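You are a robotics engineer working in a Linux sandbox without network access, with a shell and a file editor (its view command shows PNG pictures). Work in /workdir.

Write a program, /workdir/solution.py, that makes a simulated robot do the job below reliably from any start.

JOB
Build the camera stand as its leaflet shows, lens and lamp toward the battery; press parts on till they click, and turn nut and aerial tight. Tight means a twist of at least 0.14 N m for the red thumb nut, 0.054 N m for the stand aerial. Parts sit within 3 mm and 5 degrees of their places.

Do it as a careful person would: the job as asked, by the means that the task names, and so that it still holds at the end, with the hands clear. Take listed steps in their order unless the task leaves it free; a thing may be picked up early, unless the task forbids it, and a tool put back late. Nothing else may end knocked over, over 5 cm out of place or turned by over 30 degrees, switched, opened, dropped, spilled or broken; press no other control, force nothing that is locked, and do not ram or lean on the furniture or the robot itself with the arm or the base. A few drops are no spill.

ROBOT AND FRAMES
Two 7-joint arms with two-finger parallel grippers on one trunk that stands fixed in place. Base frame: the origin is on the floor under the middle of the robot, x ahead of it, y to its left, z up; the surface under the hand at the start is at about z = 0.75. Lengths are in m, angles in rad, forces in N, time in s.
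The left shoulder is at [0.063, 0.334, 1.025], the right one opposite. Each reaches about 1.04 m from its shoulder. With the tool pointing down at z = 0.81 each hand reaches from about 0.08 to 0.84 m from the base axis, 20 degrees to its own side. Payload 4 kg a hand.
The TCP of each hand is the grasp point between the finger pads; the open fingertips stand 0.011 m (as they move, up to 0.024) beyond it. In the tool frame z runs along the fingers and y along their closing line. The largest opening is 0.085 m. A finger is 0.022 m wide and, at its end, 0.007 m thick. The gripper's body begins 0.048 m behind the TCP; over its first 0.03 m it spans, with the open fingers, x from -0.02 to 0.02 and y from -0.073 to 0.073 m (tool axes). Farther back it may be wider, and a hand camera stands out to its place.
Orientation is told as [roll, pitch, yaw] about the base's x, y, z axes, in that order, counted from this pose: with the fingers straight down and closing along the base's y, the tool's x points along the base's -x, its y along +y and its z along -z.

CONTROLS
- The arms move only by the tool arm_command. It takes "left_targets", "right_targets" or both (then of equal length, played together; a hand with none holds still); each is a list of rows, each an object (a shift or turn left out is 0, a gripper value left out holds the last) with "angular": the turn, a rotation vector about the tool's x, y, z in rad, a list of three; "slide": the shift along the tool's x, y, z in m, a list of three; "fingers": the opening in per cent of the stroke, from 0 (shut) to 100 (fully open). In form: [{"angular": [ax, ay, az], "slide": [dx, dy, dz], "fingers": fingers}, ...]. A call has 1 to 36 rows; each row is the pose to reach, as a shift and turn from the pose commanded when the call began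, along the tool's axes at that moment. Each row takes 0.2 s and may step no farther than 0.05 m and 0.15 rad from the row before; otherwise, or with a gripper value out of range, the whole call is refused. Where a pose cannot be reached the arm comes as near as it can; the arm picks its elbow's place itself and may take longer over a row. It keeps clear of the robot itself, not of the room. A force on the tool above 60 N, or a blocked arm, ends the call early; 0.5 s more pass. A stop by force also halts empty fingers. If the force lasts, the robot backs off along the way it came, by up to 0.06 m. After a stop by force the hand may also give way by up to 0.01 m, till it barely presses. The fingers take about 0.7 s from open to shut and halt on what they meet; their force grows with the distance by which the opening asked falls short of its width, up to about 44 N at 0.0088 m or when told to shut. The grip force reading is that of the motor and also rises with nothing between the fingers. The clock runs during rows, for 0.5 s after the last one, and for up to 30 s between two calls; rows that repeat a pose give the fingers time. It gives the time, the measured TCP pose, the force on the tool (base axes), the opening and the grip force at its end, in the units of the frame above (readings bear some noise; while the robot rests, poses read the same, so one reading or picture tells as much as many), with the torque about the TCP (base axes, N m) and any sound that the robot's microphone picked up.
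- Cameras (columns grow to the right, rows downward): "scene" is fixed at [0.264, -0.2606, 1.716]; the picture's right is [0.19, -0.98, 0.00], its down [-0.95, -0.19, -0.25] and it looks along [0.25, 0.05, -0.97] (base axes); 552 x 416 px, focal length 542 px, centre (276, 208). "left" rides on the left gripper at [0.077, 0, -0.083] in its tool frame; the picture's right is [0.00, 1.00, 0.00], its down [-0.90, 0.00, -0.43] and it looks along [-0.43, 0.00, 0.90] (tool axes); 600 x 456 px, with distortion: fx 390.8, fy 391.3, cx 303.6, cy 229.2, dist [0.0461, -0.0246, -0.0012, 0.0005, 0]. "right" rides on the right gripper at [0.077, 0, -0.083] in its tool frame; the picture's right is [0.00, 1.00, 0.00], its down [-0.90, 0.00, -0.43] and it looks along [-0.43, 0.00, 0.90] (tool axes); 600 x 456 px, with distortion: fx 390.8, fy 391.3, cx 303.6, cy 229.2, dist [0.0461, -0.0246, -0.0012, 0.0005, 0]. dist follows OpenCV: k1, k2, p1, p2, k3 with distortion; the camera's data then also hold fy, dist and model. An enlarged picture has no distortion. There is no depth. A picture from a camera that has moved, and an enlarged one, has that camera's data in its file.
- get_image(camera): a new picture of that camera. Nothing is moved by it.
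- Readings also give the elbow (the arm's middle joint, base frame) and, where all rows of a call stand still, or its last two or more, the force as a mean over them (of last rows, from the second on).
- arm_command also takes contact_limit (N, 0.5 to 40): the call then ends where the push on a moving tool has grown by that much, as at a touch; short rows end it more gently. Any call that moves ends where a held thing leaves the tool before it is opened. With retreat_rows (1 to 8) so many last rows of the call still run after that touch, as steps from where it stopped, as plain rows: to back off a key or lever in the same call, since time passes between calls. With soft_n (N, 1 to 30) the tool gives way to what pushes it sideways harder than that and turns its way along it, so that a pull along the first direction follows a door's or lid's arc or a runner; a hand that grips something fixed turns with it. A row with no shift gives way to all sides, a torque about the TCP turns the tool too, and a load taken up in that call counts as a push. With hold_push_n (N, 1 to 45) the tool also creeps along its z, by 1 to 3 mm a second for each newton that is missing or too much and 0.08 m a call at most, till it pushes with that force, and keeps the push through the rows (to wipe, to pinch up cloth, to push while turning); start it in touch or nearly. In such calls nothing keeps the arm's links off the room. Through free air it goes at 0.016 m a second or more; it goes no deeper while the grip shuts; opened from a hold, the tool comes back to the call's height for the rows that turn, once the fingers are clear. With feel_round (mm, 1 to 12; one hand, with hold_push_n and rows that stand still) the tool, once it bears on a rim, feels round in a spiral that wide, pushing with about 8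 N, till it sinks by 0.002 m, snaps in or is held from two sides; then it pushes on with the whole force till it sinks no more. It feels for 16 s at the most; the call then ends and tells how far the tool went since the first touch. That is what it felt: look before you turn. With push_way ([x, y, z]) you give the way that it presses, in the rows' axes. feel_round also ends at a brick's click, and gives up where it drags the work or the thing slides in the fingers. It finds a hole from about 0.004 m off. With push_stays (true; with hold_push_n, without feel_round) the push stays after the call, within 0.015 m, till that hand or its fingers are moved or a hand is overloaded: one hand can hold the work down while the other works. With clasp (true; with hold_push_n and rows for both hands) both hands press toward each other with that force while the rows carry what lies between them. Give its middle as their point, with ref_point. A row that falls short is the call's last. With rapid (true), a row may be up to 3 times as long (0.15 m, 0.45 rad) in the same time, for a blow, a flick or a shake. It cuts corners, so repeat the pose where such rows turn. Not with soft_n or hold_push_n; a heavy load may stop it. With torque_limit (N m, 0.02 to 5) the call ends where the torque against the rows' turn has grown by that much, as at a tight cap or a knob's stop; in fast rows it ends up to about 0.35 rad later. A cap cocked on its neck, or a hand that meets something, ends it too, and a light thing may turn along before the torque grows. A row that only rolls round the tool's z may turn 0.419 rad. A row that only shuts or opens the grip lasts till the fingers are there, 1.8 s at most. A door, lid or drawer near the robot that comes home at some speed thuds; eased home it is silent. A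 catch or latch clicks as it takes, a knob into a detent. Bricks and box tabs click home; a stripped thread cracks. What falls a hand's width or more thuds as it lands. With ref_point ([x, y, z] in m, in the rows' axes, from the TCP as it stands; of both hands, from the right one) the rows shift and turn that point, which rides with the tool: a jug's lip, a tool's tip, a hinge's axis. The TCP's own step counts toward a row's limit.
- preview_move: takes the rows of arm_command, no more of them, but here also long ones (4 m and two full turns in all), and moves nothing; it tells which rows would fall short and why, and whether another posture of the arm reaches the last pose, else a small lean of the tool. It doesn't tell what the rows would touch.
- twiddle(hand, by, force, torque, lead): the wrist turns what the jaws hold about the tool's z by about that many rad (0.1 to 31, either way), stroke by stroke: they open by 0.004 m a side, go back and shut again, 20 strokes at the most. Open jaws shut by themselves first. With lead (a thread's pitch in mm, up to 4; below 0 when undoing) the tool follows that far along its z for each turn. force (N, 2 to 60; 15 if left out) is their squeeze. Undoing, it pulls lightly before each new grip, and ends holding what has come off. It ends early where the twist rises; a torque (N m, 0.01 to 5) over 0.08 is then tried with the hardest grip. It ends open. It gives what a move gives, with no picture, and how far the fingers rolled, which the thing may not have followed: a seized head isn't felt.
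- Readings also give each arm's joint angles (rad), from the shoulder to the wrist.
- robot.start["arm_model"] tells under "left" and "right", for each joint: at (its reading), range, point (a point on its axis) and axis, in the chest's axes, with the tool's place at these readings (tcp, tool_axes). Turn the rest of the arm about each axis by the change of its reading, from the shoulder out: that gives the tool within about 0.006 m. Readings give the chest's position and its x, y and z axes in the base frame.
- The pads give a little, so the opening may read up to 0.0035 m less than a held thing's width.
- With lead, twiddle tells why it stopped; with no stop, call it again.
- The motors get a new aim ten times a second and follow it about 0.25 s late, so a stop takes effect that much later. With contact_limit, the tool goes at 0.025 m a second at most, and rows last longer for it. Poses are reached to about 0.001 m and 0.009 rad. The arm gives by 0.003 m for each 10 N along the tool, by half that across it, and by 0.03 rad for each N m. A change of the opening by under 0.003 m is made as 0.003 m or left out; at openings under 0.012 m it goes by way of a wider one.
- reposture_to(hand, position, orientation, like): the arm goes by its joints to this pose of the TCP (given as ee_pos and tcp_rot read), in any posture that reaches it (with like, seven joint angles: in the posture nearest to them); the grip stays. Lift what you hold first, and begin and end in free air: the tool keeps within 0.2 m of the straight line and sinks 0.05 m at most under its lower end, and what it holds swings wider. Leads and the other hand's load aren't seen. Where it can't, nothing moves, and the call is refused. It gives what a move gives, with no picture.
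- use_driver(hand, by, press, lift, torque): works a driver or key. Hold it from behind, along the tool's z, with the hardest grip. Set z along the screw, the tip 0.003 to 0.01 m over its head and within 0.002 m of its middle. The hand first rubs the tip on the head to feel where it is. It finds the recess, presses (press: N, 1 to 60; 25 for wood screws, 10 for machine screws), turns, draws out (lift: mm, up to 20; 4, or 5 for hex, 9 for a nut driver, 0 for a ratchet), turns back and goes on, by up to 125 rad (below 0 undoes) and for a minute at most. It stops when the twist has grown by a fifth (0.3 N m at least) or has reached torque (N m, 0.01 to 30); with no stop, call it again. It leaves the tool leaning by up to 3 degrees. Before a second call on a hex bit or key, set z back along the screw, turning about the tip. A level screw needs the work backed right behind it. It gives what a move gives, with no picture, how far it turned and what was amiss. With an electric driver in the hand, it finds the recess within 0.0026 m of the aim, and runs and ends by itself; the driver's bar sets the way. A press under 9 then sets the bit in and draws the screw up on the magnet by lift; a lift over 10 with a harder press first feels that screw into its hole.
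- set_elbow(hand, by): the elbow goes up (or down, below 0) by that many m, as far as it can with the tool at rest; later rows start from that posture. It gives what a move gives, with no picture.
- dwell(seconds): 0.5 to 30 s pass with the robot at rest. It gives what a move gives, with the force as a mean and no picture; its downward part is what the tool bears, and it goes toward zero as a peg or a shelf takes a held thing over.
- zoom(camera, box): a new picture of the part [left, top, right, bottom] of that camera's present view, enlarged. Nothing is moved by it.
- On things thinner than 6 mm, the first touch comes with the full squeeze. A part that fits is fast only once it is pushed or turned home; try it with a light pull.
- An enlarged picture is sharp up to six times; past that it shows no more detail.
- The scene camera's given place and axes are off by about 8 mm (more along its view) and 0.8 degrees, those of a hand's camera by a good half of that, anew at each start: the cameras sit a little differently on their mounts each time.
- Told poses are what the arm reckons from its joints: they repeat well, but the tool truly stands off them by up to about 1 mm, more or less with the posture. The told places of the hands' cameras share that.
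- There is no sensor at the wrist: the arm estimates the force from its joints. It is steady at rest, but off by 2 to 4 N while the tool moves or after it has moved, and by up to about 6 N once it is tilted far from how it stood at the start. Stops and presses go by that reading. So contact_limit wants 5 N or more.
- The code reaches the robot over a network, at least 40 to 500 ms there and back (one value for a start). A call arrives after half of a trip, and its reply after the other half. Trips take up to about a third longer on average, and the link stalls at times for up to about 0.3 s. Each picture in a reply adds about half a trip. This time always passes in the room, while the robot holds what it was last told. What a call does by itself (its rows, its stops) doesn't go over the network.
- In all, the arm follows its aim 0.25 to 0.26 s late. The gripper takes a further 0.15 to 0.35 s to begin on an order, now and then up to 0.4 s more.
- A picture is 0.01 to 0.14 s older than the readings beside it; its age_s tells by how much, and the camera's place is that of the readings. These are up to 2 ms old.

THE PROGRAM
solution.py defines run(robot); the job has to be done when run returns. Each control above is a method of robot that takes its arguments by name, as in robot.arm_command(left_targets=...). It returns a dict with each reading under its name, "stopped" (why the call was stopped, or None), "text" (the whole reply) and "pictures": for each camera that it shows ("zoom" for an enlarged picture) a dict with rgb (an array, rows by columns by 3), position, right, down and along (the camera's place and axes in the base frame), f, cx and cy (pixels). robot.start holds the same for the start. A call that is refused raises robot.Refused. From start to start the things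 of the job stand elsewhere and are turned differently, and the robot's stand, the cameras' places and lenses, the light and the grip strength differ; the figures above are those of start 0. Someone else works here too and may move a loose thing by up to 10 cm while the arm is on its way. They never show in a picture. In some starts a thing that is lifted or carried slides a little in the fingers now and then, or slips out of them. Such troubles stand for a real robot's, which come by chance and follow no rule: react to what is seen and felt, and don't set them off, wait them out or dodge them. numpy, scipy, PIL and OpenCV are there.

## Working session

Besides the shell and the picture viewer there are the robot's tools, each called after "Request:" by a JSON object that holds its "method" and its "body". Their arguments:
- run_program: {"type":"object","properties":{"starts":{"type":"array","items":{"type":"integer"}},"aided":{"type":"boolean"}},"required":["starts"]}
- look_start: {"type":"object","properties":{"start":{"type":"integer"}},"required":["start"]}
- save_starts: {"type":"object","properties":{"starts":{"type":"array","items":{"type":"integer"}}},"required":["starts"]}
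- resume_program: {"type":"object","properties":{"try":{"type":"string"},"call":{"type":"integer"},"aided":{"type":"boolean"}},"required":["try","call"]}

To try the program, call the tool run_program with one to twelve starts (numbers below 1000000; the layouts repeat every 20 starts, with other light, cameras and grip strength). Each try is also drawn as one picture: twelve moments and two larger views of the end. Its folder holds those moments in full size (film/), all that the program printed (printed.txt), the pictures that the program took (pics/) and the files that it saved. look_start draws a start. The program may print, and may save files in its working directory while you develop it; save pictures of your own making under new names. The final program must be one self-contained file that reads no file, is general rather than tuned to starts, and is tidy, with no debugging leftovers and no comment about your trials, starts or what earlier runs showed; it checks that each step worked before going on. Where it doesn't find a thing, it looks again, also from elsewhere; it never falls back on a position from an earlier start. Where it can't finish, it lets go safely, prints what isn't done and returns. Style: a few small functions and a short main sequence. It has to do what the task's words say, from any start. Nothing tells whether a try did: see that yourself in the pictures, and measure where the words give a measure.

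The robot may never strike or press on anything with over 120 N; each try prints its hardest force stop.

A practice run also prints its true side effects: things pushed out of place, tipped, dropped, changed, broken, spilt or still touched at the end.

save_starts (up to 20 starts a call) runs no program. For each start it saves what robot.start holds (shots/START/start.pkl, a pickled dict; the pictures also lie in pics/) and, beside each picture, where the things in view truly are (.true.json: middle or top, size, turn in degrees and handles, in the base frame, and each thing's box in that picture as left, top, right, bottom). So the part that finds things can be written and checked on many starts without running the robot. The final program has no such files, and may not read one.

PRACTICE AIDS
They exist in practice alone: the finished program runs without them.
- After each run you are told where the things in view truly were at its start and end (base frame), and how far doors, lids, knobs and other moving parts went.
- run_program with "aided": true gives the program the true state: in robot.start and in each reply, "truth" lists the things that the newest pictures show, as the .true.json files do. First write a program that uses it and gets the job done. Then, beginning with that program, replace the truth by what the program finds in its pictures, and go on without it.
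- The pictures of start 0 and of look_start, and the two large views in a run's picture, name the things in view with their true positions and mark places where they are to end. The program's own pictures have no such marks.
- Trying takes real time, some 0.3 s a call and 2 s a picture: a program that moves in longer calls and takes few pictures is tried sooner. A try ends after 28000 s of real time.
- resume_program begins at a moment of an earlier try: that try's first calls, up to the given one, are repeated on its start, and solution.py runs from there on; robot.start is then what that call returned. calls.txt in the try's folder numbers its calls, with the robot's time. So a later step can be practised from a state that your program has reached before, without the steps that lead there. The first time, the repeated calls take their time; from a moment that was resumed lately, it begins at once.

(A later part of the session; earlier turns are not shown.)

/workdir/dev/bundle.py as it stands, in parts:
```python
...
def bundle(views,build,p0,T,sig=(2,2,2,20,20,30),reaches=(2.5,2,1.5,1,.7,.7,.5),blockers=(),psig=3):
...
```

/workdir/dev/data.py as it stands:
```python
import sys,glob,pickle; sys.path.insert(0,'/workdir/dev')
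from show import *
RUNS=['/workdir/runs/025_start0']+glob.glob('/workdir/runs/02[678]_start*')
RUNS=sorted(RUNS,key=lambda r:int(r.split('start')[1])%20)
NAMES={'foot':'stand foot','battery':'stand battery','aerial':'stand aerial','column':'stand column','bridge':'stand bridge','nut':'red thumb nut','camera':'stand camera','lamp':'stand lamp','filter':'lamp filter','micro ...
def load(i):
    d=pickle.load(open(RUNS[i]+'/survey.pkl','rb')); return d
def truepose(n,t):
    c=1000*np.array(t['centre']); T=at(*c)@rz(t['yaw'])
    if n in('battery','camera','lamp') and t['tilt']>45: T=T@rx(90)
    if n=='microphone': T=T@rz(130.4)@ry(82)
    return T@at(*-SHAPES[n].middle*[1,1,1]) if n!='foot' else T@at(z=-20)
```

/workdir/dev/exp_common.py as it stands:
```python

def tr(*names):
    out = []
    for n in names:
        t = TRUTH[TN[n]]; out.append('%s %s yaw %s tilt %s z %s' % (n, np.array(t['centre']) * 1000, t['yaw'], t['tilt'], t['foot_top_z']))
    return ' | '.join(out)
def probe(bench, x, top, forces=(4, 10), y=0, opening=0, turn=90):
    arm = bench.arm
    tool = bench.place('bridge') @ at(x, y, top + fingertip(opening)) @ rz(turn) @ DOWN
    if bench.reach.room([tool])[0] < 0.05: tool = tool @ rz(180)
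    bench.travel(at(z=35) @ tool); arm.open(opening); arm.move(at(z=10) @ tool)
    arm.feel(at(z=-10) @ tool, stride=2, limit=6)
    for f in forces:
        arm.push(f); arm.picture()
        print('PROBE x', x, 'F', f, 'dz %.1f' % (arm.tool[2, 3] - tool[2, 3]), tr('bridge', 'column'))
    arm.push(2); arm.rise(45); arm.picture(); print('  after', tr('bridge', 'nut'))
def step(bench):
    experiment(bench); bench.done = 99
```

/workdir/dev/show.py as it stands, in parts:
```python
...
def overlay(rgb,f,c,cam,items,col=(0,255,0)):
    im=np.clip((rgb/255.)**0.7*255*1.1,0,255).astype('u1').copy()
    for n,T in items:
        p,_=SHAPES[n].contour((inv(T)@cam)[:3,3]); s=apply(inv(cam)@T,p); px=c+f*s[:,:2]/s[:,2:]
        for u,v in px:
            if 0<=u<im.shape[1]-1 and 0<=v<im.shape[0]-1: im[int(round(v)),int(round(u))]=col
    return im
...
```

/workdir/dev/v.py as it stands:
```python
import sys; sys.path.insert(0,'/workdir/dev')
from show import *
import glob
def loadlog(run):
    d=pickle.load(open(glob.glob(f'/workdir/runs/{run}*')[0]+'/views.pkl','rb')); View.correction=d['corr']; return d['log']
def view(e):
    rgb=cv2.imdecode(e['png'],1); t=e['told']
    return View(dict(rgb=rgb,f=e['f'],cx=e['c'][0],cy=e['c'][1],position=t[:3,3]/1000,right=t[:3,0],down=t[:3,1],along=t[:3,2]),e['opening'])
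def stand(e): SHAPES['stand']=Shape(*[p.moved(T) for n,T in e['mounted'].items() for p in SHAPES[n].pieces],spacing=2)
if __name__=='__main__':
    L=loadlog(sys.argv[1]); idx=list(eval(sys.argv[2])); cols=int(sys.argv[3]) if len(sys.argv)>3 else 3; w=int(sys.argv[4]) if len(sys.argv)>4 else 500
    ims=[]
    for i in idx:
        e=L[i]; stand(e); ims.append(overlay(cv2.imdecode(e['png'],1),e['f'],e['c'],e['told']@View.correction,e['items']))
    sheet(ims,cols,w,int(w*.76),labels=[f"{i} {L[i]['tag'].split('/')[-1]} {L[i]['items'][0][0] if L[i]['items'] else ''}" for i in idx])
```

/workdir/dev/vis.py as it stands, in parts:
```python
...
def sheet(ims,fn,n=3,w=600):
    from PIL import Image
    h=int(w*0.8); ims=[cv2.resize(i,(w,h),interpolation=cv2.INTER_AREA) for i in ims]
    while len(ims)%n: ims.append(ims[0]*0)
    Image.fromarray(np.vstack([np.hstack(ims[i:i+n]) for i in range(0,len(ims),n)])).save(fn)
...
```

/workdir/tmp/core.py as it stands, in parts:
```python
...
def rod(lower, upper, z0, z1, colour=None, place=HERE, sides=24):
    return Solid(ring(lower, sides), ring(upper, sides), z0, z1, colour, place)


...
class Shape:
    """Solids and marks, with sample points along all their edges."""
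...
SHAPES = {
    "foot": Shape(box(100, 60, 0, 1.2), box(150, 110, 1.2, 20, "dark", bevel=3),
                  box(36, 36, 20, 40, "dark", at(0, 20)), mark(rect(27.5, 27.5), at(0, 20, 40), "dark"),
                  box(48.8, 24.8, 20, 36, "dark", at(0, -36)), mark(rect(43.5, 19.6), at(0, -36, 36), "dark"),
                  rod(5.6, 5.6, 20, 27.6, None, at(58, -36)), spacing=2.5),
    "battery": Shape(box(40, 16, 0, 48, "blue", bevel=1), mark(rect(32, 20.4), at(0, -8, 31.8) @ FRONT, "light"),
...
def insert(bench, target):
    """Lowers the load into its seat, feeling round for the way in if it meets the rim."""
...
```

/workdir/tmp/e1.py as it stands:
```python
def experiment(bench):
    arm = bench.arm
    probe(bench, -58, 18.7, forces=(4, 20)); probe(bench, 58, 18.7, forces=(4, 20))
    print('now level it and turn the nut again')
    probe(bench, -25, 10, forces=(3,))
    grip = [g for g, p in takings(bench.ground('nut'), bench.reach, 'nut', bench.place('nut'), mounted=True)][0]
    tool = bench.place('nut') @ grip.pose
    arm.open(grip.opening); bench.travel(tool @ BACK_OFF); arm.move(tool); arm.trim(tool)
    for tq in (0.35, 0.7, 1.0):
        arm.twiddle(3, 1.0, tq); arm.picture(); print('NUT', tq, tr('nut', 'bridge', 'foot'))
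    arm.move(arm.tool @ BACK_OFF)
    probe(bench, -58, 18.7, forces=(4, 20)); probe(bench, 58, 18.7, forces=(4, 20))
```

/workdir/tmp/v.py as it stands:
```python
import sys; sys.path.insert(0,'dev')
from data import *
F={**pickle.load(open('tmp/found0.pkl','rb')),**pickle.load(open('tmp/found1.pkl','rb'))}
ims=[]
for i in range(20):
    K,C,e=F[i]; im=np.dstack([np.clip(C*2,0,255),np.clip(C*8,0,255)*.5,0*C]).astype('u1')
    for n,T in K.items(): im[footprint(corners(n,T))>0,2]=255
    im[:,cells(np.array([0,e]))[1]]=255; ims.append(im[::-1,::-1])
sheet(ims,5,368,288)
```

Request:
{"method": "resume_program", "body": {"try": "037_start0", "call": 217, "aided": true}}

```text
start 0: the program ran to its end; ended at 846 s after 70 calls; force stops 0; side effects: none; picture: runs/039_start0/film.png
truly, at the start (base frame, m): stand foot middle [0.495, -0.308, 0.77], turned -96.0 degrees; stand bridge middle [0.641, -0.268, 0.759], turned -68.0 degrees; lamp filter middle [0.615, -0.075, 0.781], turned 0.0 degrees; stand battery middle [0.359, -0.415, 0.758], turned -142.0 degrees; stand aerial middle [0.555, -0.075, 0.791], turned -90.0 degrees; stand column middle [0.678, -0.412, 0.805], turned -85.0 degrees; red thumb nut middle [0.593, -0.142, 0.757], turned -15.0 degrees; stand camera middle [0.397, -0.103, 0.768], turned -34.0 degrees; stand lamp middle [0.541, -0.476, 0.766], turned -97.0 degrees; plug-in microphone middle [0.497, -0.174, 0.758], turned -171.0 degrees; thumb nut middle [0.46, 0.05, 0.757], turned -90.0 degrees; pack cover middle [0.48, 0.2, 0.754], turned -90.0 degrees; contact board middle [0.605, 0.05, 0.754], turned 0.0 degrees; pack base middle [0.565, 0.2, 0.8], turned -90.0 degrees; battery cell middle [0.69, 0.119, 0.786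], turned -90.0 degrees; battery cell middle [0.69, 0.152, 0.786], turned -90.0 degrees
truly, at the end (base frame, m): stand foot middle [0.495, -0.308, 0.77], turned -96.0 degrees; stand bridge middle [0.515, -0.31, 0.865], turned -96.0 degrees; lamp filter middle [0.615, -0.075, 0.781], turned 0.0 degrees; stand battery middle [0.459, -0.304, 0.794], turned -96.0 degrees; stand aerial middle [0.453, -0.361, 0.808], turned 9.0 degrees; stand column middle [0.515, -0.31, 0.825], turned -96.0 degrees; red thumb nut middle [0.515, -0.31, 0.872], turned -30.0 degrees; stand camera middle [0.397, -0.103, 0.768], turned -34.0 degrees; stand lamp middle [0.541, -0.476, 0.766], turned -97.0 degrees; plug-in microphone middle [0.497, -0.174, 0.758], turned -171.0 degrees; cell spacer middle [0.605, 0.35, 0.755], turned 0.0 degrees; pack cover middle [0.48, 0.2, 0.754], turned -90.0 degrees; pack base middle [0.565, 0.2, 0.8], turned -90.0 degrees
.7} [ 514.1 -310.   892.1] F [-0.3  2.2 -1.8] w 37.4 3.002  
NUT 0.7 nut [ 515. -310.  872.] yaw -30.0 tilt 0 z [0.865, 0.879] | bridge [ 514. -310.  865.] yaw -96.0 tilt 0 z [0.855, 0.874] | foot [ 495. -308.  770.] yaw -96.0 tilt 0 z [0.75, 0.79]
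   t791 experiment/twiddle {'torque': 1.0} [ 514.5 -309.3  892.1] F [-0.1  0.3 -1.5] w 38.9 3.002  
NUT 1.0 nut [ 515. -310.  872.] yaw -30.0 tilt 0 z [0.865, 0.879] | bridge [ 514. -310.  865.] yaw -96.0 tilt 0 z [0.855, 0.874] | foot [ 495. -308.  770.] yaw -96.0 tilt 0 z [0.75, 0.79]
   t809 experiment/probe/feel  [ 520.3 -251.6  893.5] F [0.4 0.6 0.3] w 0.0  row 10: touch commanded pose now lies on the row's line,  
   t811 experiment/probe/push {'hold_push_n': 4} [ 520.3 -251.6  893.3] F [-1.6  0.9  5.6] w 0.0   
PROBE x -58 F 4 dz -4.6 bridge [ 515. -309.  866.] yaw -96.0 tilt 6 z [0.848, 0.883] | column [ 515. -310.  825.] yaw -96.0 tilt 0 z [0.77, 0.88]
   t813 experiment/probe/push {'hold_push_n': 20} [ 520.1 -251.5  893. ] F [-2.9 -0.2 19.9] w 0.0   
PROBE x -58 F 20 dz -4.9 bridge [ 515. -309.  866.] yaw -96.0 tilt 6 z [0.848, 0.884] | column [ 515. -310.  825.] yaw -96.0 tilt 0 z [0.77, 0.88]
   t816 experiment/probe/push {'hold_push_n': 2} [ 520.2 -251.5  893.3] F [-1.4  0.3  2.4] w 0.0   
  after bridge [ 514. -310.  865.] yaw -96.0 tilt 0 z [0.855, 0.874] | nut [ 515. -310.  872.] yaw -30.0 tilt 0 z [0.865, 0.879]
   t824 experiment/probe/feel  [ 507.4 -367.2  893.7] F [-0.9  1.  -0.2] w 0.0  row 10: touch commanded pose now lies on the row's line,  
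   t826 experiment/probe/push {'hold_push_n': 4} [ 507.5 -367.2  893.5] F [-1.8  0.9  4.8] w 0.0   
PROBE x 58 F 4 dz -4.4 bridge [ 514. -310.  866.] yaw -97.0 tilt 5 z [0.848, 0.883] | column [ 515. -310.  825.] yaw -96.0 tilt 0 z [0.77, 0.88]
   t829 experiment/probe/push {'hold_push_n': 20} [ 507.5 -367.4  893.2] F [-3.8 -0.2 22.1] w 0.0   
PROBE x 58 F 20 dz -4.7 bridge [ 514. -310.  866.] yaw -97.0 tilt 6 z [0.848, 0.883] | column [ 515. -310.  825.] yaw -96.0 tilt 0 z [0.77, 0.88]
   t831 experiment/probe/push {'hold_push_n': 2} [ 508.1 -367.3  893.3] F [-1.6  1.1  2.7] w 0.0   
  after bridge [ 515. -310.  865.] yaw -96.0 tilt 0 z [0.855, 0.874] | nut [ 515. -310.  872.] yaw -30.0 tilt 0 z [0.865, 0.879]
The camera stand is built.
END t 846.0 elbow 239 calls 53 pics 0 real 164
   foot [0. 0. 0.] -0.0   battery [0. 0. 0.] -0.0   aerial [ 0.1 -0.1  0. ] -0.0   column [-0.2  0.1  0. ] -0.0   bridge [-0.5 -0.1 -0. ] 0.1   nut [-0.2 -0.2  0. ] -0.0
```

```bash
cd /workdir && cut -c1-210 runs/039_start0/printed.txt | head -36; grep -a "twiddle" runs/039_start0/calls.txt
```

```text
   t706 experiment/probe/feel  [ 520.4 -250.7  893.1] F [-0.4  0.2  0.7] w 0.0  row 11: touch commanded pose now lies on the row's line,  
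   t708 experiment/probe/push {'hold_push_n': 4} [ 520.4 -250.5  892.9] F [-1.1  0.   3.6] w 0.0   
PROBE x -58 F 4 dz -5.0 bridge [ 515. -309.  866.] yaw -96.0 tilt 6 z [0.848, 0.883] | column [ 515. -310.  825.] yaw -96.0 tilt 0 z [0.77, 0.88]
   t711 experiment/probe/push {'hold_push_n': 20} [ 520.  -250.6  892.8] F [-3.  -0.8 20.6] w 0.0   
PROBE x -58 F 20 dz -5.1 bridge [ 515. -309.  866.] yaw -96.0 tilt 6 z [0.848, 0.884] | column [ 515. -310.  825.] yaw -96.0 tilt 0 z [0.77, 0.88]
   t713 experiment/probe/push {'hold_push_n': 2} [ 520.2 -250.6  893.1] F [-1.2  0.2  2.8] w 0.0   
  after bridge [ 514. -310.  865.] yaw -96.0 tilt 0 z [0.855, 0.874] | nut [ 514. -310.  872.] yaw -29.0 tilt 0 z [0.865, 0.879]
   t722 experiment/probe/feel  [ 508.  -367.5  893.3] F [-0.2  0.4  0.4] w 0.0  row 11: touch commanded pose now lies on the row's line,  
   t724 experiment/probe/push {'hold_push_n': 4} [ 508.1 -367.6  893.2] F [-0.9  0.5  3.7] w 0.0   
PROBE x 58 F 4 dz -4.7 bridge [ 514. -310.  866.] yaw -96.0 tilt 6 z [0.848, 0.883] | column [ 515. -310.  825.] yaw -96.0 tilt 0 z [0.77, 0.88]
   t726 experiment/probe/push {'hold_push_n': 20} [ 508.  -367.6  892.8] F [-2.7 -1.  20.5] w 0.0   
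PROBE x 58 F 20 dz -5.1 bridge [ 514. -310.  866.] yaw -96.0 tilt 6 z [0.848, 0.884] | column [ 515. -310.  825.] yaw -96.0 tilt 0 z [0.77, 0.88]
   t729 experiment/probe/push {'hold_push_n': 2} [ 508.2 -367.1  893.2] F [0.  1.1 2.1] w 0.0   
  after bridge [ 515. -310.  865.] yaw -96.0 tilt 0 z [0.855, 0.874] | nut [ 515. -310.  872.] yaw -29.0 tilt 0 z [0.865, 0.879]
now level it and turn the nut again
   t736 experiment/probe/feel  [ 516.7 -284.   888.3] F [0.1 0.5 0.2] w 0.0  row 8: touch commanded pose now lies on the row's line, a 
   t738 experiment/probe/push {'hold_push_n': 3} [ 516.7 -284.1  888.2] F [-1.1  0.4  3.1] w 0.0   
PROBE x -25 F 3 dz -1.0 bridge [ 515. -309.  865.] yaw -96.0 tilt 2 z [0.853, 0.877] | column [ 515. -310.  825.] yaw -96.0 tilt 0 z [0.77, 0.88]
   t741 experiment/probe/push {'hold_push_n': 2} [ 516.7 -284.1  888.2] F [-0.9  0.4  1.6] w 0.0   
  after bridge [ 515. -310.  865.] yaw -96.0 tilt 0 z [0.855, 0.874] | nut [ 515. -310.  872.] yaw -29.0 tilt 0 z [0.865, 0.879]
   t761 experiment/twiddle {'torque': 0.35} [ 514.1 -309.5  892.3] F [-0.1  0.9 -2.1] w 38.2 0.017 the twist at the wrist rose to the torque asked for 
NUT 0.35 nut [ 515. -310.  872.] yaw -30.0 tilt 0 z [0.865, 0.879] | bridge [ 514. -310.  865.] yaw -96.0 tilt 0 z [0.855, 0.874] | foot [ 495. -308.  770.] yaw -96.0 tilt 0 z [0.75, 0.79]
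   t771 experiment/twiddle {'torque': 0.7} [ 514.1 -310.   892.1] F [-0.3  2.2 -1.8] w 37.4 3.002  
NUT 0.7 nut [ 515. -310.  872.] yaw -30.0 tilt 0 z [0.865, 0.879] | bridge [ 514. -310.  865.] yaw -96.0 tilt 0 z [0.855, 0.874] | foot [ 495. -308.  770.] yaw -96.0 tilt 0 z [0.75, 0.79]
   t791 experiment/twiddle {'torque': 1.0} [ 514.5 -309.3  892.1] F [-0.1  0.3 -1.5] w 38.9 3.002  
NUT 1.0 nut [ 515. -310.  872.] yaw -30.0 tilt 0 z [0.865, 0.879] | bridge [ 514. -310.  865.] yaw -96.0 tilt 0 z [0.855, 0.874] | foot [ 495. -308.  770.] yaw -96.0 tilt 0 z [0.75, 0.79]
   t809 experiment/probe/feel  [ 520.3 -251.6  893.5] F [0.4 0.6 0.3] w 0.0  row 10: touch commanded pose now lies on the row's line,  
   t811 experiment/probe/push {'hold_push_n': 4} [ 520.3 -251.6  893.3] F [-1.6  0.9  5.6] w 0.0   
PROBE x -58 F 4 dz -4.6 bridge [ 515. -309.  866.] yaw -96.0 tilt 6 z [0.848, 0.883] | column [ 515. -310.  825.] yaw -96.0 tilt 0 z [0.77, 0.88]
   t813 experiment/probe/push {'hold_push_n': 20} [ 520.1 -251.5  893. ] F [-2.9 -0.2 19.9] w 0.0   
PROBE x -58 F 20 dz -4.9 bridge [ 515. -309.  866.] yaw -96.0 tilt 6 z [0.848, 0.884] | column [ 515. -310.  825.] yaw -96.0 tilt 0 z [0.77, 0.88]
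   t816 experiment/probe/push {'hold_push_n': 2} [ 520.2 -251.5  893.3] F [-1.4  0.3  2.4] w 0.0   
  after bridge [ 514. -310.  865.] yaw -96.0 tilt 0 z [0.855, 0.874] | nut [ 515. -310.  872.] yaw -30.0 tilt 0 z [0.865, 0.879]
   t824 experiment/probe/feel  [ 507.4 -367.2  893.7] F [-0.9  1.  -0.2] w 0.0  row 10: touch commanded pose now lies on the row's line,  
   t826 experiment/probe/push {'hold_push_n': 4} [ 507.5 -367.2  893.5] F [-1.8  0.9  4.8] w 0.0   
PROBE x 58 F 4 dz -4.4 bridge [ 514. -310.  866.] yaw -97.0 tilt 5 z [0.848, 0.883] | column [ 515. -310.  825.] yaw -96.0 tilt 0 z [0.77, 0.88]
141 352.0 s twiddle
142 388.5 s twiddle
143 400.1 s twiddle
210 563.6 s twiddle
211 623.3 s twiddle
212 675.7 s twiddle
213 687.4 s twiddle
253 761.6 s twiddle
255 771.6 s twiddle
257 791.7 s twiddle
```

```bash
cd /workdir; sed 's/commanded pose now.*line,.\{0,3\}//' runs/037_start1/printed.txt | cut -c1-200 | grep -a -n "microphone" | head -5;  sed 's/commanded pose now.*line,.\{0,3\}//' runs/037_start1/printed.txt | cut -c1-200 | awk '/inspect#.* microphone/{f=1} f' | head -50
```

```text
5:  survey t79 # [2] wall -692.5 missing [] moved {} off {'microphone': 4}
40:  survey t323 # [22] wall -692.5 missing [] moved {} off {'microphone': 4}
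147:   inspect#81 microphone 1 [0.84, 0.27, 0.23, 0.22] [0.8 0.2] up [-1.   0.   0.1]
148:== microphone t1088 MOUNT price 23.3 grip 21/28 *5 slant -27 55 [626.3 -23.4 754.4] -> [ 559.4 -610.7  899. ]
149:   see#82 take/sight microphone [ 0.2 -0.1  1.3] [-0.2  0.   0. ] 0.88 true-err [-2.1  0.5  0.7] 
   inspect#81 microphone 1 [0.84, 0.27, 0.23, 0.22] [0.8 0.2] up [-1.   0.   0.1]
== microphone t1088 MOUNT price 23.3 grip 21/28 *5 slant -27 55 [626.3 -23.4 754.4] -> [ 559.4 -610.7  899. ]
   see#82 take/sight microphone [ 0.2 -0.1  1.3] [-0.2  0.   0. ] 0.88 true-err [-2.1  0.5  0.7] 
   see#83 insert/check_grip/check_grip microphone [6.8 0.2 6.8] [ -0.  -10.4   0. ] 0.74 true-err [-0.3 -1.1  8. ] apart 8.1
   see#84 insert/sight stand [ 1.8  5.5 -0. ] [ 0.  -0.   3.8] 0.25 true-err [-5.5  1.3  0. ] 
Trouble: the stand is not where it was.
-- mark 24 t1125.2 real 1092
   t1128 take_stock  [ 0.1  0.8 39.1] F [-0.2  0.3  2.8] w 20.8   
  survey t1177 # [85] wall -690.0 missing [] moved {} off {}
-- mark 25 t1177.8 real 1156
== microphone t1177 MOUNT price 17.8 grip 21/28 *5 slant 0 55 [ 506.5 -265.7 1036.1] -> [ 559.1 -610.1  899. ]
   see#95 insert/check_grip/check_grip microphone [7.  0.1 0.9] [  0.  -10.3   0. ] 0.86 true-err [-0.2 -1.2  7.9] apart 6.8
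   SLID [ 4.7 -0.1  5.2] [ 0.  10.3  0. ] found 0.86 0.86 False
-- mark 26 t1195.2 real 1173
== microphone t1195 MOUNT price 17.8 grip 21/28 *5 slant 55 45 [ 558.4 -616.6  938.9] -> [ 559.1 -610.1  899. ]
   see#96 insert/check_grip/check_grip microphone [ 0.3 -0.2  0.7] [ 0.  -0.8 -0. ] 0.93 true-err [ 0.  -3.   8.4] apart 0.4
   see#97 insert/sight stand [-1.2  1.  -0. ] [-0.  -0.  -5.4] 0.38 true-err [-1.5 -1.6 -0. ] 
Trouble: the stand is not where it was.
-- mark 27 t1202.7 real 1183
   t1206 take_stock  [-0.8 -0.1 39.3] F [-0.4 -0.3  3. ] w 20.4   
Trouble: the stand is not to be seen.
-- mark 28 t1252.8 real 1251
   t1270 take_stock  z 280.0 F [ 1.9 -0.1  0.6] w 20.0   
  survey t1315 # [108] wall -690.0 missing [] moved {} off {}
-- mark 29 t1315.8 real 1327
== microphone t1315 MOUNT price 17.8 grip 21/28 *5 slant 0 45 [ 518.8 -249.1 1030.1] -> [ 559.3 -610.4  899. ]
   see#118 insert/check_grip/check_grip microphone [-0.3  0.3 -6.4] [ 0.  -0.8  0. ] 0.95 true-err [ 0.3 -2.4  7.8] apart 2.4
   SLID [-4.7 -0.3  4.3] [ 0.   0.8 -0. ] found 0.95 0.95 True
   see#119 insert/sight stand [-2.1  0.2 -0. ] [-0.  -0.  -6.3] 0.43 true-err [-0.7 -2.8  0. ] 
Trouble: the stand is not where it was.
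-- mark 30 t1335.2 real 1345
   t1338 take_stock  [ 0.8 -0.4 32.6] F [-0.6 -0.5  2.6] w 19.6   
  survey t1386 # [120] wall -692.5 missing [] moved {} off {}
-- mark 31 t1386.8 real 1407
== microphone t1386 MOUNT price 17.5 grip 21/28 *5 slant 0 44 [ 520.5 -266.7 1025.3] -> [ 559.4 -610.3  899. ]
   see#130 insert/check_grip/check_grip microphone [-0.2 -0.2 -6.6] [-0.   0.2 -0. ] 0.98 true-err [-0.3 -1.3  7.4] apart 1.2
   see#131 insert/sight stand [-0.5  0.2  0. ] [-0.  -0.  -2.7] 0.47 true-err [-0.4 -1.1  0. ] 
   see#132 insert/remeasure camera [ 1.1 -4.9  0. ] [ 0.   0.  23.4] 0.28 true-err [ 1.7 -1.9  0. ] 
   t1409 insert/feel  [ 0.6 -0.2 12.9] F [-0.2 -0.2  4.5] w 0.0  row 4: the held thing left the tool; the commanded pose i 
Trouble: the microphone did not go into its seat.
-- mark 32 t1410.8 real 1432
   t1412 take_stock  [ 0.7  0.1 46.5] F [-0.1  0.4  2.1] w 0.0   
  survey t1463 # [133] wall -690.0 missing ['microphone'] moved {} off {}
-- mark 33 t1463.2 real 1481
Trouble: the microphone is not to be seen.
-- mark 34 t1463.2 real 1481
   t1478 take_stock  [ 491.6 -272.7 1080.7] F [-0.1 -1.3  0.6] w 84.8   
  survey t1523 # [143] wall -690.0 missing ['microphone'] moved {} off {}
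-- mark 35 t1523.0 real 1531
Trouble: the microphone is not to be seen.
```

```bash
cd /workdir && sed 's/commanded pose now.*line,.\{0,3\}//' runs/037_start1/printed.txt | cut -c1-200 | grep -a "check_grip\|SLID\|Trouble\|^==" | head -44 | sed 's/check_grip\/check_grip/cg/'; python3 dev/v.py 037_start1 "[82,83,95,118]" 4 380
```

```text
== battery t96 move price 15.2 grip 40/58 *0 slant 0 0 [ 421.6 -397.   758. ] -> [ 380. -424.  758.]
   see#14 put_down/cg battery [0.2 0.2 0.2] [-0.2  0.   0. ] 0.99 true-err [-0.3  0.5  0.7] apart 0.3
== battery t133 move price 6.6 grip 40/58 *0 slant 55 -35 [ 380. -424.  758.] -> [ 500. -240.  750.]
   see#16 put_down/cg battery [-0.3  0.7  0.2] [ 0.1  0.  -0. ] 1.0 true-err [-0.7  0.8 -0.3] apart 0.5
== battery t176 MOUNT price 0.3 grip 40/58 *0 slant 0 0 [ 500. -240.  750.] -> [ 620.6 -554.6  770. ]
   see#18 insert/cg battery [ 0.2 -0.8 -3.3] [0.3 0.  0. ] 0.95 true-err [ 0.  -0.8  0.1] apart 3.1
   SLID [ 0.8 -0.2  3.3] [-0.  -0.3 -0. ] found 0.95 0.95 True
== aerial t243 MOUNT price 0.8 grip 13/31 *0 slant 0 0 [555.  -75.4 754. ] -> [ 627.5 -496.9  770. ]
Trouble: the arm was stopped (stopped in row 14 (right hand): the held thing left the tool; the commanded pose is now the measured one).
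== aerial t339 MOUNT price 0.8 grip 13/31 *0 slant 0 0 [ 595.8 -306.9  750. ] -> [ 626.9 -497.   770. ]
   see#34 insert/cg aerial [-0.1 -0.2  1.2] [ 0.8  0.4 -0. ] 0.78 true-err [0.6 0.6 0.6] apart 0.6
== column t482 MOUNT price 0.1 grip 24/42 *0 slant 0 0 [ 520.  -359.7  750. ] -> [ 565.  -548.5  770. ]
   see#40 insert/cg column [-0.4  0.4 -0.8] [0.5 0.1 0. ] 0.97 true-err [-0.1 -0.5 -1.7] apart 0.9
== bridge t547 MOUNT price 0.3 grip 30/48 *0 slant 0 0 [ 559.1 -272.7  750. ] -> [ 564.7 -548.3  855. ]
   see#44 insert/cg bridge [-0.4  0.2 -0.8] [ 0.  -0.5 -0. ] 0.88 true-err [ 0.3 -0.5 -1.1] apart 1.0
== nut t593 MOUNT price 0.9 grip 26/44 *0 slant 0 0 [ 610.7 -169.7  750. ] -> [ 564.7 -547.9  865. ]
   see#51 insert/cg nut [-1.4 -0.1  1.1] [-0. -1.  0.] 0.97 true-err [ 0.4 -1.1  0.3] apart 0.9
== camera t846 move price 10.9 grip 42/60 *0 slant -35 55 [ 265.6 -146.6  772. ] -> [ 500.  -296.5  750. ]
   see#58 put_down/cg camera [ 0.3 -0.   0.9] [-0.1 -0.   0. ] 0.98 true-err [ 0.8 -0.3 -0.1] apart 0.6
== camera t880 MOUNT price 4.4 grip 42/60 *0 slant 0 0 [ 500.  -296.5  750. ] -> [ 558.1 -606.2  865. ]
   see#60 insert/cg camera [0.2 0.2 0.1] [ 0.6 -0.1  0.1] 0.86 true-err [ 0.7 -0.2  0.4] apart 0.4
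== lamp t949 move price 7.6 grip 50/68 *0 slant -35 55 [ 404.7 -127.   770.8] -> [ 500.  -295.6  750. ]
   see#67 put_down/cg lamp [ 0.  -2.5 -1.3] [-2.7  0.   0. ] 0.97 true-err [0.3 0.  0.7] apart 2.3
   SLID [ 0.4 -0.   2.8] [-0.   2.7 -0. ] found 0.97 0.97 True
== lamp t987 MOUNT price 0.3 grip 50/68 *0 slant 0 0 [ 500.  -295.6  750. ] -> [ 571.6 -491.1  865. ]
   see#69 insert/cg lamp [0.1 0.8 0.2] [-0.3  0.   0. ] 0.87 true-err [ 0.4  0.1 -0. ] apart 1.0
== filter t1040 MOUNT price 0.9 grip 42/60 *0 slant 0 0 [614.6 -75.3 754. ] -> [ 585.1 -491.4  876.6]
   see#76 insert/cg filter [ 0.   0.8 -2.8] [ 0.3  0.  -0. ] 0.98 true-err [ 0.4  0.1 -0.1] apart 1.5
   SLID [-0.8 -0.   2.8] [-0.  -0.3  0. ] found 0.98 0.98 True
== microphone t1088 MOUNT price 23.3 grip 21/28 *5 slant -27 55 [626.3 -23.4 754.4] -> [ 559.4 -610.7  899. ]
   see#83 insert/cg microphone [6.8 0.2 6.8] [ -0.  -10.4   0. ] 0.74 true-err [-0.3 -1.1  8. ] apart 8.1
Trouble: the stand is not where it was.
== microphone t1177 MOUNT price 17.8 grip 21/28 *5 slant 0 55 [ 506.5 -265.7 1036.1] -> [ 559.1 -610.1  899. ]
   see#95 insert/cg microphone [7.  0.1 0.9] [  0.  -10.3   0. ] 0.86 true-err [-0.2 -1.2  7.9] apart 6.8
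   SLID [ 4.7 -0.1  5.2] [ 0.  10.3  0. ] found 0.86 0.86 False
== microphone t1195 MOUNT price 17.8 grip 21/28 *5 slant 55 45 [ 558.4 -616.6  938.9] -> [ 559.1 -610.1  899. ]
   see#96 insert/cg microphone [ 0.3 -0.2  0.7] [ 0.  -0.8 -0. ] 0.93 true-err [ 0.  -3.   8.4] apart 0.4
Trouble: the stand is not where it was.
Trouble: the stand is not to be seen.
== microphone t1315 MOUNT price 17.8 grip 21/28 *5 slant 0 45 [ 518.8 -249.1 1030.1] -> [ 559.3 -610.4  899. ]
   see#118 insert/cg microphone [-0.3  0.3 -6.4] [ 0.  -0.8  0. ] 0.95 true-err [ 0.3 -2.4  7.8] apart 2.4
   SLID [-4.7 -0.3  4.3] [ 0.   0.8 -0. ] found 0.95 0.95 True
Trouble: the stand is not where it was.
== microphone t1386 MOUNT price 17.5 grip 21/28 *5 slant 0 44 [ 520.5 -266.7 1025.3] -> [ 559.4 -610.3  899. ]
```

View /workdir/tmp/a.png

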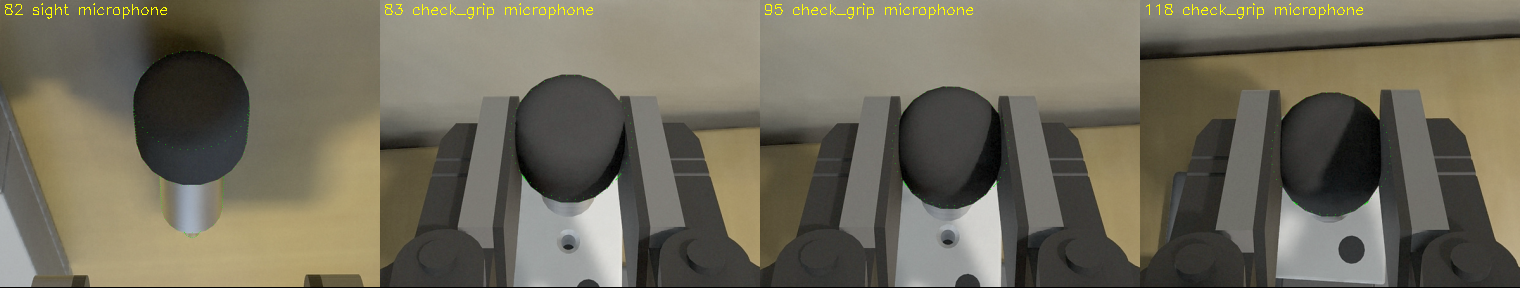

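```bash
cd /workdir && python3 dev/v.py 037_start0 "[85,86,88,89,93]" 5 380; cat dev/bundle.py | head -60; cat dev/show.py | head -40
```

```text
import sys; sys.path.insert(0,'/workdir/dev')
from show import *
import core
C0=pose([2.9862,0.3529,2.5936],np.array([-3.7804,-0.9696,-2.6369])/1000)
def mkview(l,opening=85):
    n,rgb,f,c,told=l[:5]
    return View(dict(rgb=rgb,f=f,cx=c[0],cy=c[1],position=told[:3,3]/1000,right=told[:3,0],down=told[:3,1],along=told[:3,2]),opening)
def edgepts(pieces,counts=None):
    out=[];cs=[];k=0
    for p in pieces:
        for st,en,f1,f2,sh in p.edges:
            for a,b,n1,n2 in zip(st,en,f1,f2):
                c=counts[k] if counts else max(1,int(np.linalg.norm(b-a)/1.0)); cs.append(c); k+=1
                t=(np.arange(c)[:,None]+.5)/c
                out.append(np.c_[a+t*(b-a),np.tile(np.r_[unit(b-a),n1,n2,p.bevel,sh],(c,1))])
    return np.vstack(out),cs
def rounded(S,eye):
    points, along, n1, n2, bevel, sharp = np.split(S, [3, 6, 9, 12, 13], axis=1)
    rays = unit(eye - points); f1,f2=(rays*n1).sum(1)>0,(rays*n2).sum(1)>0; rim=f1!=f2
    out, across = n1 + n2, unit(np.cross(rays, along)); across *= np.sign((across * out).sum(1))[:, None]
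    return points + bevel * (np.where(rim[:, None], across, unit(out)) - out), along, rim|(f1&f2&(sharp[:,0]>0)), points
def bundle(views,build,p0,T,sig=(2,2,2,20,20,30),reaches=(2.5,2,1.5,1,.7,.7,.5),blockers=(),psig=3):
    names=list(p0); x0=np.r_[np.zeros(6),[p0[k] for k in names]]; x=x0.copy(); pri=0.3/np.r_[sig,[psig]*len(names)]
    _,counts=edgepts(build(**p0))
    def model(x): return edgepts(build(**dict(zip(names,x[6:]))),counts)[0], T@pose(x[:3],x[3:6]/1000)
    for reach in reaches:
        S,Tx=model(x); sh=Shape(*build(**dict(zip(names,x[6:]))),spacing=1e3); obs=[]
        for v in views:
            eye=(inv(Tx)@v.camera)[:3,3]; p,al,ok,raw=rounded(S,eye); ok[ok]=~sh.hides(raw[ok],eye)
            into=inv(v.camera)@Tx; s=apply(into,p); ok&=v.within(v.pixels(s))
            for o,pl in [(v.fingers,v.tool),*blockers]: ok[ok]=~o.hides(apply(inv(pl)@Tx,p[ok]),(inv(pl)@v.camera)[:3,3])
            s=s[ok]; a=al[ok]@into[:3,:3].T; n=unit(v.pixels(s+.1*a)-v.pixels(s))[:,::-1]*[1,-1]; sc=v.f/s[:,2]
            off,con=v.nearest_edges(v.pixels(s),n,max(2,round(reach*sc.mean()))); obs.append((ok,n,v.pixels(s)+n*off[:,None],sc,con))
        def res(x):
            S,Tx=model(x); r=[]
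            for v,(ok,n,t,sc,con) in zip(views,obs):
                p=rounded(S[ok],(inv(Tx)@v.camera)[:3,3])[0]; r.append(((v.pixels(apply(inv(v.camera)@Tx,p))-t)*n).sum(1)/sc)
            return np.concatenate(r)
        con=np.concatenate([o[4] for o in obs]); r=res(x); J=np.array([(res(x+0.02*e)-r)/0.02 for e in np.eye(len(x))]).T; J=np.clip(J,-3,3); d=np.zeros(len(x))
        for _ in range(8):
            w=(con/(con+.1))**2/(1+(3*(r+J@d)/reach)**2)**2
            d=-np.linalg.solve(J.T@(J*w[:,None])+np.diag(pri**2),J.T@(w*r)+pri**2*(x-x0))
        x+=d
    print('pose',x[:6].round(2),'rms',np.sqrt((w*(r+J@d)**2).sum()/w.sum()).round(2)); p=dict(zip(names,x[6:].round(2).tolist())); print(p)
    return p,T@pose(x[:3],x[3:6]/1000)
def showfit(views,pieces,T,cols=3,w=560):
    SHAPES['x']=Shape(*pieces,spacing=.5); sheet([overlay(v.rgb,v.f,v.centre,v.camera,[('x',T)]) for v in views],cols,w,int(w*.76))
import sys,pickle; sys.path.insert(0,'/workdir/tmp')
import os; os.system('cd /workdir; cat src/[1-8]*.py > tmp/core.$$; mv tmp/core.$$ tmp/core.py')
from core import *
from PIL import Image
def overlay(rgb,f,c,cam,items,col=(0,255,0)):
    im=np.clip((rgb/255.)**0.7*255*1.1,0,255).astype('u1').copy()
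    for n,T in items:
        p,_=SHAPES[n].contour((inv(T)@cam)[:3,3]); s=apply(inv(cam)@T,p); px=c+f*s[:,:2]/s[:,2:]
        for u,v in px:
            if 0<=u<im.shape[1]-1 and 0<=v<im.shape[0]-1: im[int(round(v)),int(round(u))]=col
    return im
def sheet(ims,cols,w,h,out='/workdir/tmp/a.png',labels=None):
    rows=(len(ims)+cols-1)//cols; W=Image.new('RGB',(cols*w,rows*h))
    for k,i in enumerate(ims):
        s=min(w/i.shape[1],h/i.shape[0]); i=cv2.resize(i,None,fx=s,fy=s,interpolation=cv2.INTER_AREA) if s!=1 else i.copy()
        cv2.putText(i,str(labels[k] if labels else k),(3,14),0,.5,(255,255,0)); W.paste(Image.fromarray(i),((k%cols)*w,(k//cols)*h))
    W.save(out)
if __name__=='__main__':
    L=pickle.load(open(sys.argv[1]+'/views.pkl','rb')); C=pose([2.9862,0.3529,2.5936],np.array([-3.7804,-0.9696,-2.6369])/1000)
    idx=eval(sys.argv[2]) if len(sys.argv)>2 else range(len(L)); idx=list(idx)
    cols=int(sys.argv[3]) if len(sys.argv)>3 else 3; w=int(sys.argv[4]) if len(sys.argv)>4 else 600
    sheet([overlay(L[i][1],L[i][2],L[i][3],L[i][4]@C,[(L[i][0],L[i][5])]) for i in idx],cols,w,int(w*.76),labels=[f'{i} {L[i][0]}' for i in idx])
```

View /workdir/tmp/a.png

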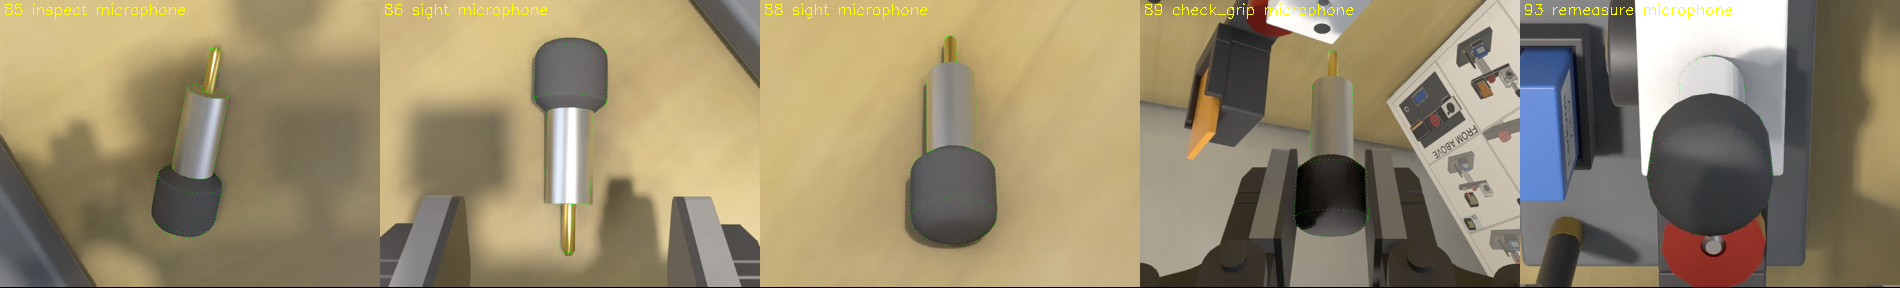

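```bash
cd /workdir && cat > tmp/t2.py <<'E'
import sys; sys.path.insert(0,'/workdir/dev')
from v import *
from bundle import bundle, showfit
def soft(s):
    s.edges=[(a,b,c,d,False) for a,b,c,d,e in s.edges]; return s
def build(pd=3.4,pz=1,bd=12.5,hl=14,z1=40,hd=20.7,z2=43.1,z3=56,td=15,z4=60):
    return [rod(pd,pd,pz,14),rod(bd,bd,14,z1),soft(rod(hl,hd,z1,z2)),soft(rod(hd,hd,z2,z3)),soft(rod(hd,td,z3,z4))]
p0=dict(pd=3.4,pz=1,bd=12.5,hl=14,z1=40,hd=20.7,z2=43.1,z3=56,td=15,z4=60)
ims=[]
for run,idx in (('037_start0',[85,86]),('037_start0',[88]),('037_start0',[89]),('037_start1',[81,82])):
    L=loadlog(run); vs=[view(L[i]) for i in idx]
    p,T=bundle(vs,build,p0,L[idx[-1]]['items'][0][1],psig=2)
    SHAPES['x']=Shape(*build(**p),spacing=.5); ims+=[overlay(v.rgb,v.f,v.centre,v.camera,[('x',T)]) for v in vs][-1:]
sheet([i[:, :] for i in ims],4,470,500)
E
python3 tmp/t2.py
```

```text
pose [-0.91 -0.4   0.1  -9.98 -6.42  6.2 ] rms 0.08
{'pd': 2.05, 'pz': -0.04, 'bd': 13.27, 'hl': 14.25, 'z1': 39.66, 'hd': 20.67, 'z2': 42.62, 'z3': 56.04, 'td': 15.6, 'z4': 58.85}
pose [-0.1  -0.    0.19  0.3  -4.74  0.49] rms 0.06
{'pd': 3.34, 'pz': 1.09, 'bd': 12.92, 'hl': 13.99, 'z1': 40.31, 'hd': 20.82, 'z2': 43.43, 'z3': 56.45, 'td': 16.16, 'z4': 59.51}
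pose [ 0.13  0.09 -0.02  3.02 -1.18  0.38] rms 0.04
{'pd': 2.63, 'pz': 0.73, 'bd': 13.17, 'hl': 14.02, 'z1': 40.3, 'hd': 19.38, 'z2': 42.59, 'z3': 56.22, 'td': 14.88, 'z4': 59.94}
pose [ 0.34  0.1  -1.08  2.22  7.17  1.35] rms 0.06
{'pd': 3.45, 'pz': 2.29, 'bd': 13.09, 'hl': 14.58, 'z1': 40.15, 'hd': 20.94, 'z2': 43.42, 'z3': 56.36, 'td': 16.56, 'z4': 59.36}
```

View /workdir/tmp/a.png

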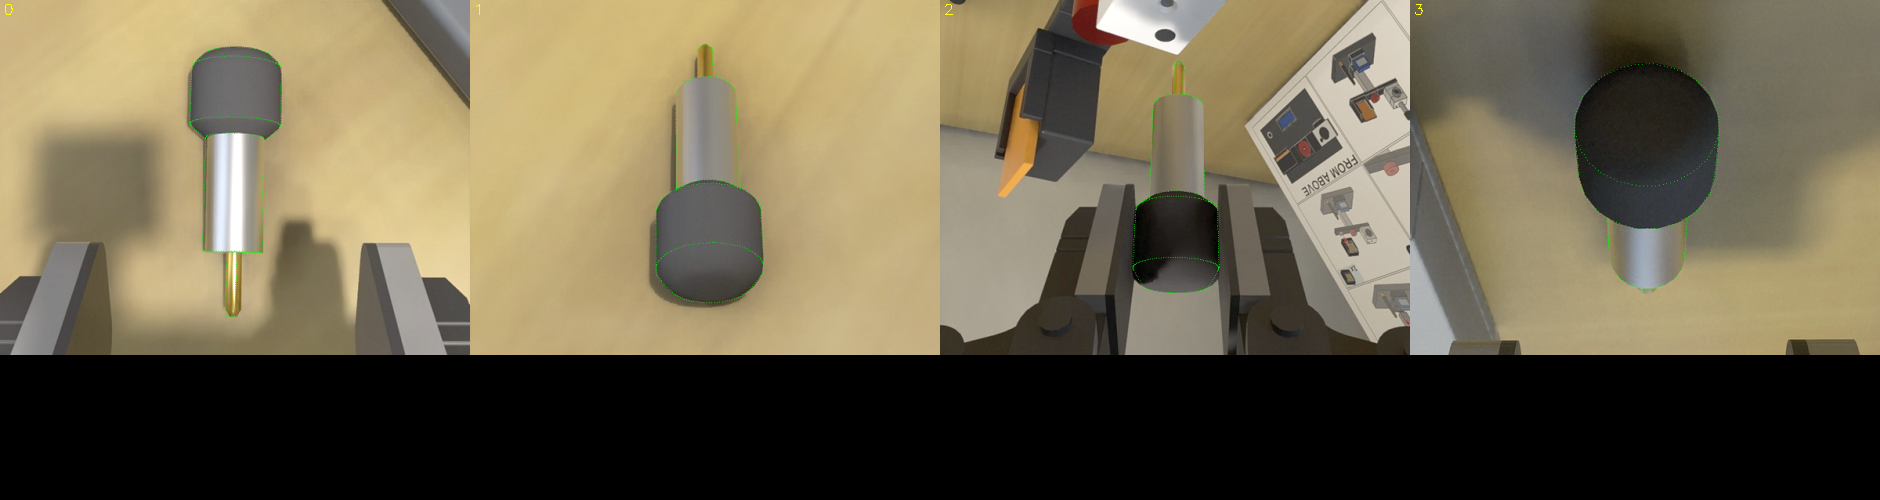

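```bash
cd /workdir && cat src/[1-8]*.py dev/tail.py | diff - runs/037_start0/solution.py | head -20; python3 - <<'E'
import sys; sys.path.insert(0,'/workdir/dev')
from v import *
for r in ('037_start0','037_start1'):
    L=loadlog(r)
    for i,e in enumerate(L):
        if 'press' in e['tag'] and e['items'][0][0]!='stand':
            t=e['truth']; print(r,i,e['items'][0][0],[(n[:10],t[n]['yaw'],t[n]['tilt'],t[n]['foot_top_z']) for n in ('stand foot','red thumb nut','stand bridge','stand camera')])
E
sed 's/commanded pose now.*line,.\{0,3\}//' runs/037_start1/printed.txt | cut -c1-200 | awk '/== camera t880/{f=1} /inspect#.* microphone/{f=0} f' | grep -av "push {"
```

```text
037_start0 66 camera [('stand foot', -96.0, 0, [0.75, 0.79]), ('red thumb ', -29.0, 0, [0.865, 0.879]), ('stand brid', -97.0, 5, [0.849, 0.882]), ('stand came', -96.0, 5, [0.861, 0.912])]
037_start0 77 lamp [('stand foot', -96.0, 0, [0.75, 0.79]), ('red thumb ', -29.0, 0, [0.865, 0.879]), ('stand brid', -98.0, 0, [0.855, 0.874]), ('stand came', -97.0, 0, [0.865, 0.913])]
037_start0 93 microphone [('stand foot', -96.0, 0, [0.75, 0.79]), ('red thumb ', -29.0, 0, [0.865, 0.879]), ('stand brid', -96.0, 0, [0.855, 0.874]), ('stand came', -96.0, 0, [0.865, 0.913])]
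037_start1 64 camera [('stand foot', 84.0, 0, [0.75, 0.79]), ('red thumb ', 107.0, 0, [0.865, 0.879]), ('stand brid', 84.0, 5, [0.849, 0.882]), ('stand came', 83.0, 5, [0.86, 0.912])]
037_start1 73 lamp [('stand foot', 84.0, 0, [0.75, 0.79]), ('red thumb ', 107.0, 0, [0.865, 0.879]), ('stand brid', 84.0, 0, [0.855, 0.874]), ('stand came', 84.0, 0, [0.865, 0.913])]
== camera t880 MOUNT price 4.4 grip 42/60 *0 slant 0 0 [ 500.  -296.5  750. ] -> [ 558.1 -606.2  865. ]
   see#59 take/sight camera [-0.3 -0.2  0. ] [0.  0.  0.3] 0.9 true-err [-0.3 -0.2  0. ] 
   see#60 insert/check_grip/check_grip camera [0.2 0.2 0.1] [ 0.6 -0.1  0.1] 0.86 true-err [ 0.7 -0.2  0.4] apart 0.4
   see#61 insert/sight stand [ 0.  -0.4  0. ] [-0.   0.   0.2] 0.78 true-err [ 0.2 -0.4  0. ] 
   see#62 insert/remeasure bridge [ 0.4  0.3 -0. ] [ 0.  -0.  -0.2] 0.98 true-err [ 0.1 -0.3 -0.6] 
-- mark 17 t910.5 real 865
   see#63 fasten/press/sight/sight stand [-0.4  0.2 -0. ] [0. 0. 0.] 0.6 true-err [ 0.  -0.8  0. ] 
   see#64 fasten/press/sight/remeasure camera [-4.  -2.3 -0. ] [-0.  -0.   3.8] 0.6 true-err [ 1.4 -1.7  3. ] 
-- mark 18 t941.1 real 908
   inspect#65 lamp 1 [0.86, 0.65, 0.54, 0.44] [0.5 0.3] up [0. 1. 0.]
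== lamp t949 move price 7.6 grip 50/68 *0 slant -35 55 [ 404.7 -127.   770.8] -> [ 500.  -295.6  750. ]
   see#66 take/sight lamp [-0.4 -0.   1.1] [ 0.  -0.2 -0. ] 0.79 true-err [-0.5 -1.6  0.4] 
   see#67 put_down/check_grip/check_grip lamp [ 0.  -2.5 -1.3] [-2.7  0.   0. ] 0.97 true-err [0.3 0.  0.7] apart 2.3
   SLID [ 0.4 -0.   2.8] [-0.   2.7 -0. ] found 0.97 0.97 True
   t984 put_down/feel  z 0.7 F [ 0.3 -0.2  3.1] w 50.0  row 10: touch 
-- mark 19 t987.6 real 953
== lamp t987 MOUNT price 0.3 grip 50/68 *0 slant 0 0 [ 500.  -295.6  750. ] -> [ 571.6 -491.1  865. ]
   see#68 take/sight lamp [ 0.1 -1.2 -0. ] [ 0.   0.  -0.2] 0.9 true-err [ 0.1 -1.2 -0.2] 
   see#69 insert/check_grip/check_grip lamp [0.1 0.8 0.2] [-0.3  0.   0. ] 0.87 true-err [ 0.4  0.1 -0. ] apart 1.0
   see#70 insert/sight stand [ 0.1 -0.   0. ] [-0.  0.  0.] 0.61 true-err [ 0.1 -0.7  0. ] 
   see#71 insert/remeasure bridge [ 0.8 -3.  -0. ] [-0.  -0.   2.9] 0.49 true-err [ 3.  -0.2 -1.6] 
-- mark 20 t1011.7 real 978
   see#72 fasten/press/sight/sight stand [-0.1  0.4  0. ] [-0. -0.  0.] 0.6 true-err [-0.3 -0.8  0. ] 
   see#73 fasten/press/sight/remeasure lamp [-0.1  0.9  0. ] [-0.  0. -0.] 0.89 true-err [-1.1  0.3 -1.1] 
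   t1025 fasten/press/feel  [ 571.1 -487.7  938.1] F [-0.7 -0.2  2.5] w 0.0  row 8: touch 
-- mark 21 t1034.2 real 1006
   inspect#74 filter 1 [1.0, 0.25, 0.03, 0.02] [0.2 0.4] up [ 0. -0.  1.]
== filter t1040 MOUNT price 0.9 grip 42/60 *0 slant 0 0 [614.6 -75.3 754. ] -> [ 585.1 -491.4  876.6]
   see#75 take/sight filter [ 0.2 -0.2 -0. ] [0.  0.  0.3] 0.98 true-err [-0.3 -0.6 -0.1] 
   see#76 insert/check_grip/check_grip filter [ 0.   0.8 -2.8] [ 0.3  0.  -0. ] 0.98 true-err [ 0.4  0.1 -0.1] apart 1.5
   SLID [-0.8 -0.   2.8] [-0.  -0.3  0. ] found 0.98 0.98 True
   see#77 insert/sight stand [-0.1 -0.2 -0. ] [ 0.  -0.  -0.3] 0.57 true-err [-0.1 -0.8  0. ] 
   see#78 insert/remeasure lamp [-0.3 -0.1  0. ] [0.  0.  0.3] 0.97 true-err [-0.5 -0.  -0.1] 
-- mark 22 t1073.8 real 1045
   see#79 fasten/sight/sight stand [-0.2  0.1 -0. ] [ 0. -0. -0.] 0.59 true-err [-0.2 -1.   0. ] 
   see#80 fasten/sight/remeasure filter [-0.   0.1  0. ] [-0.  -0.   0.1] 0.98 true-err [-0.6  0.1 -0.5] 
-- mark 23 t1081.0 real 1054
```

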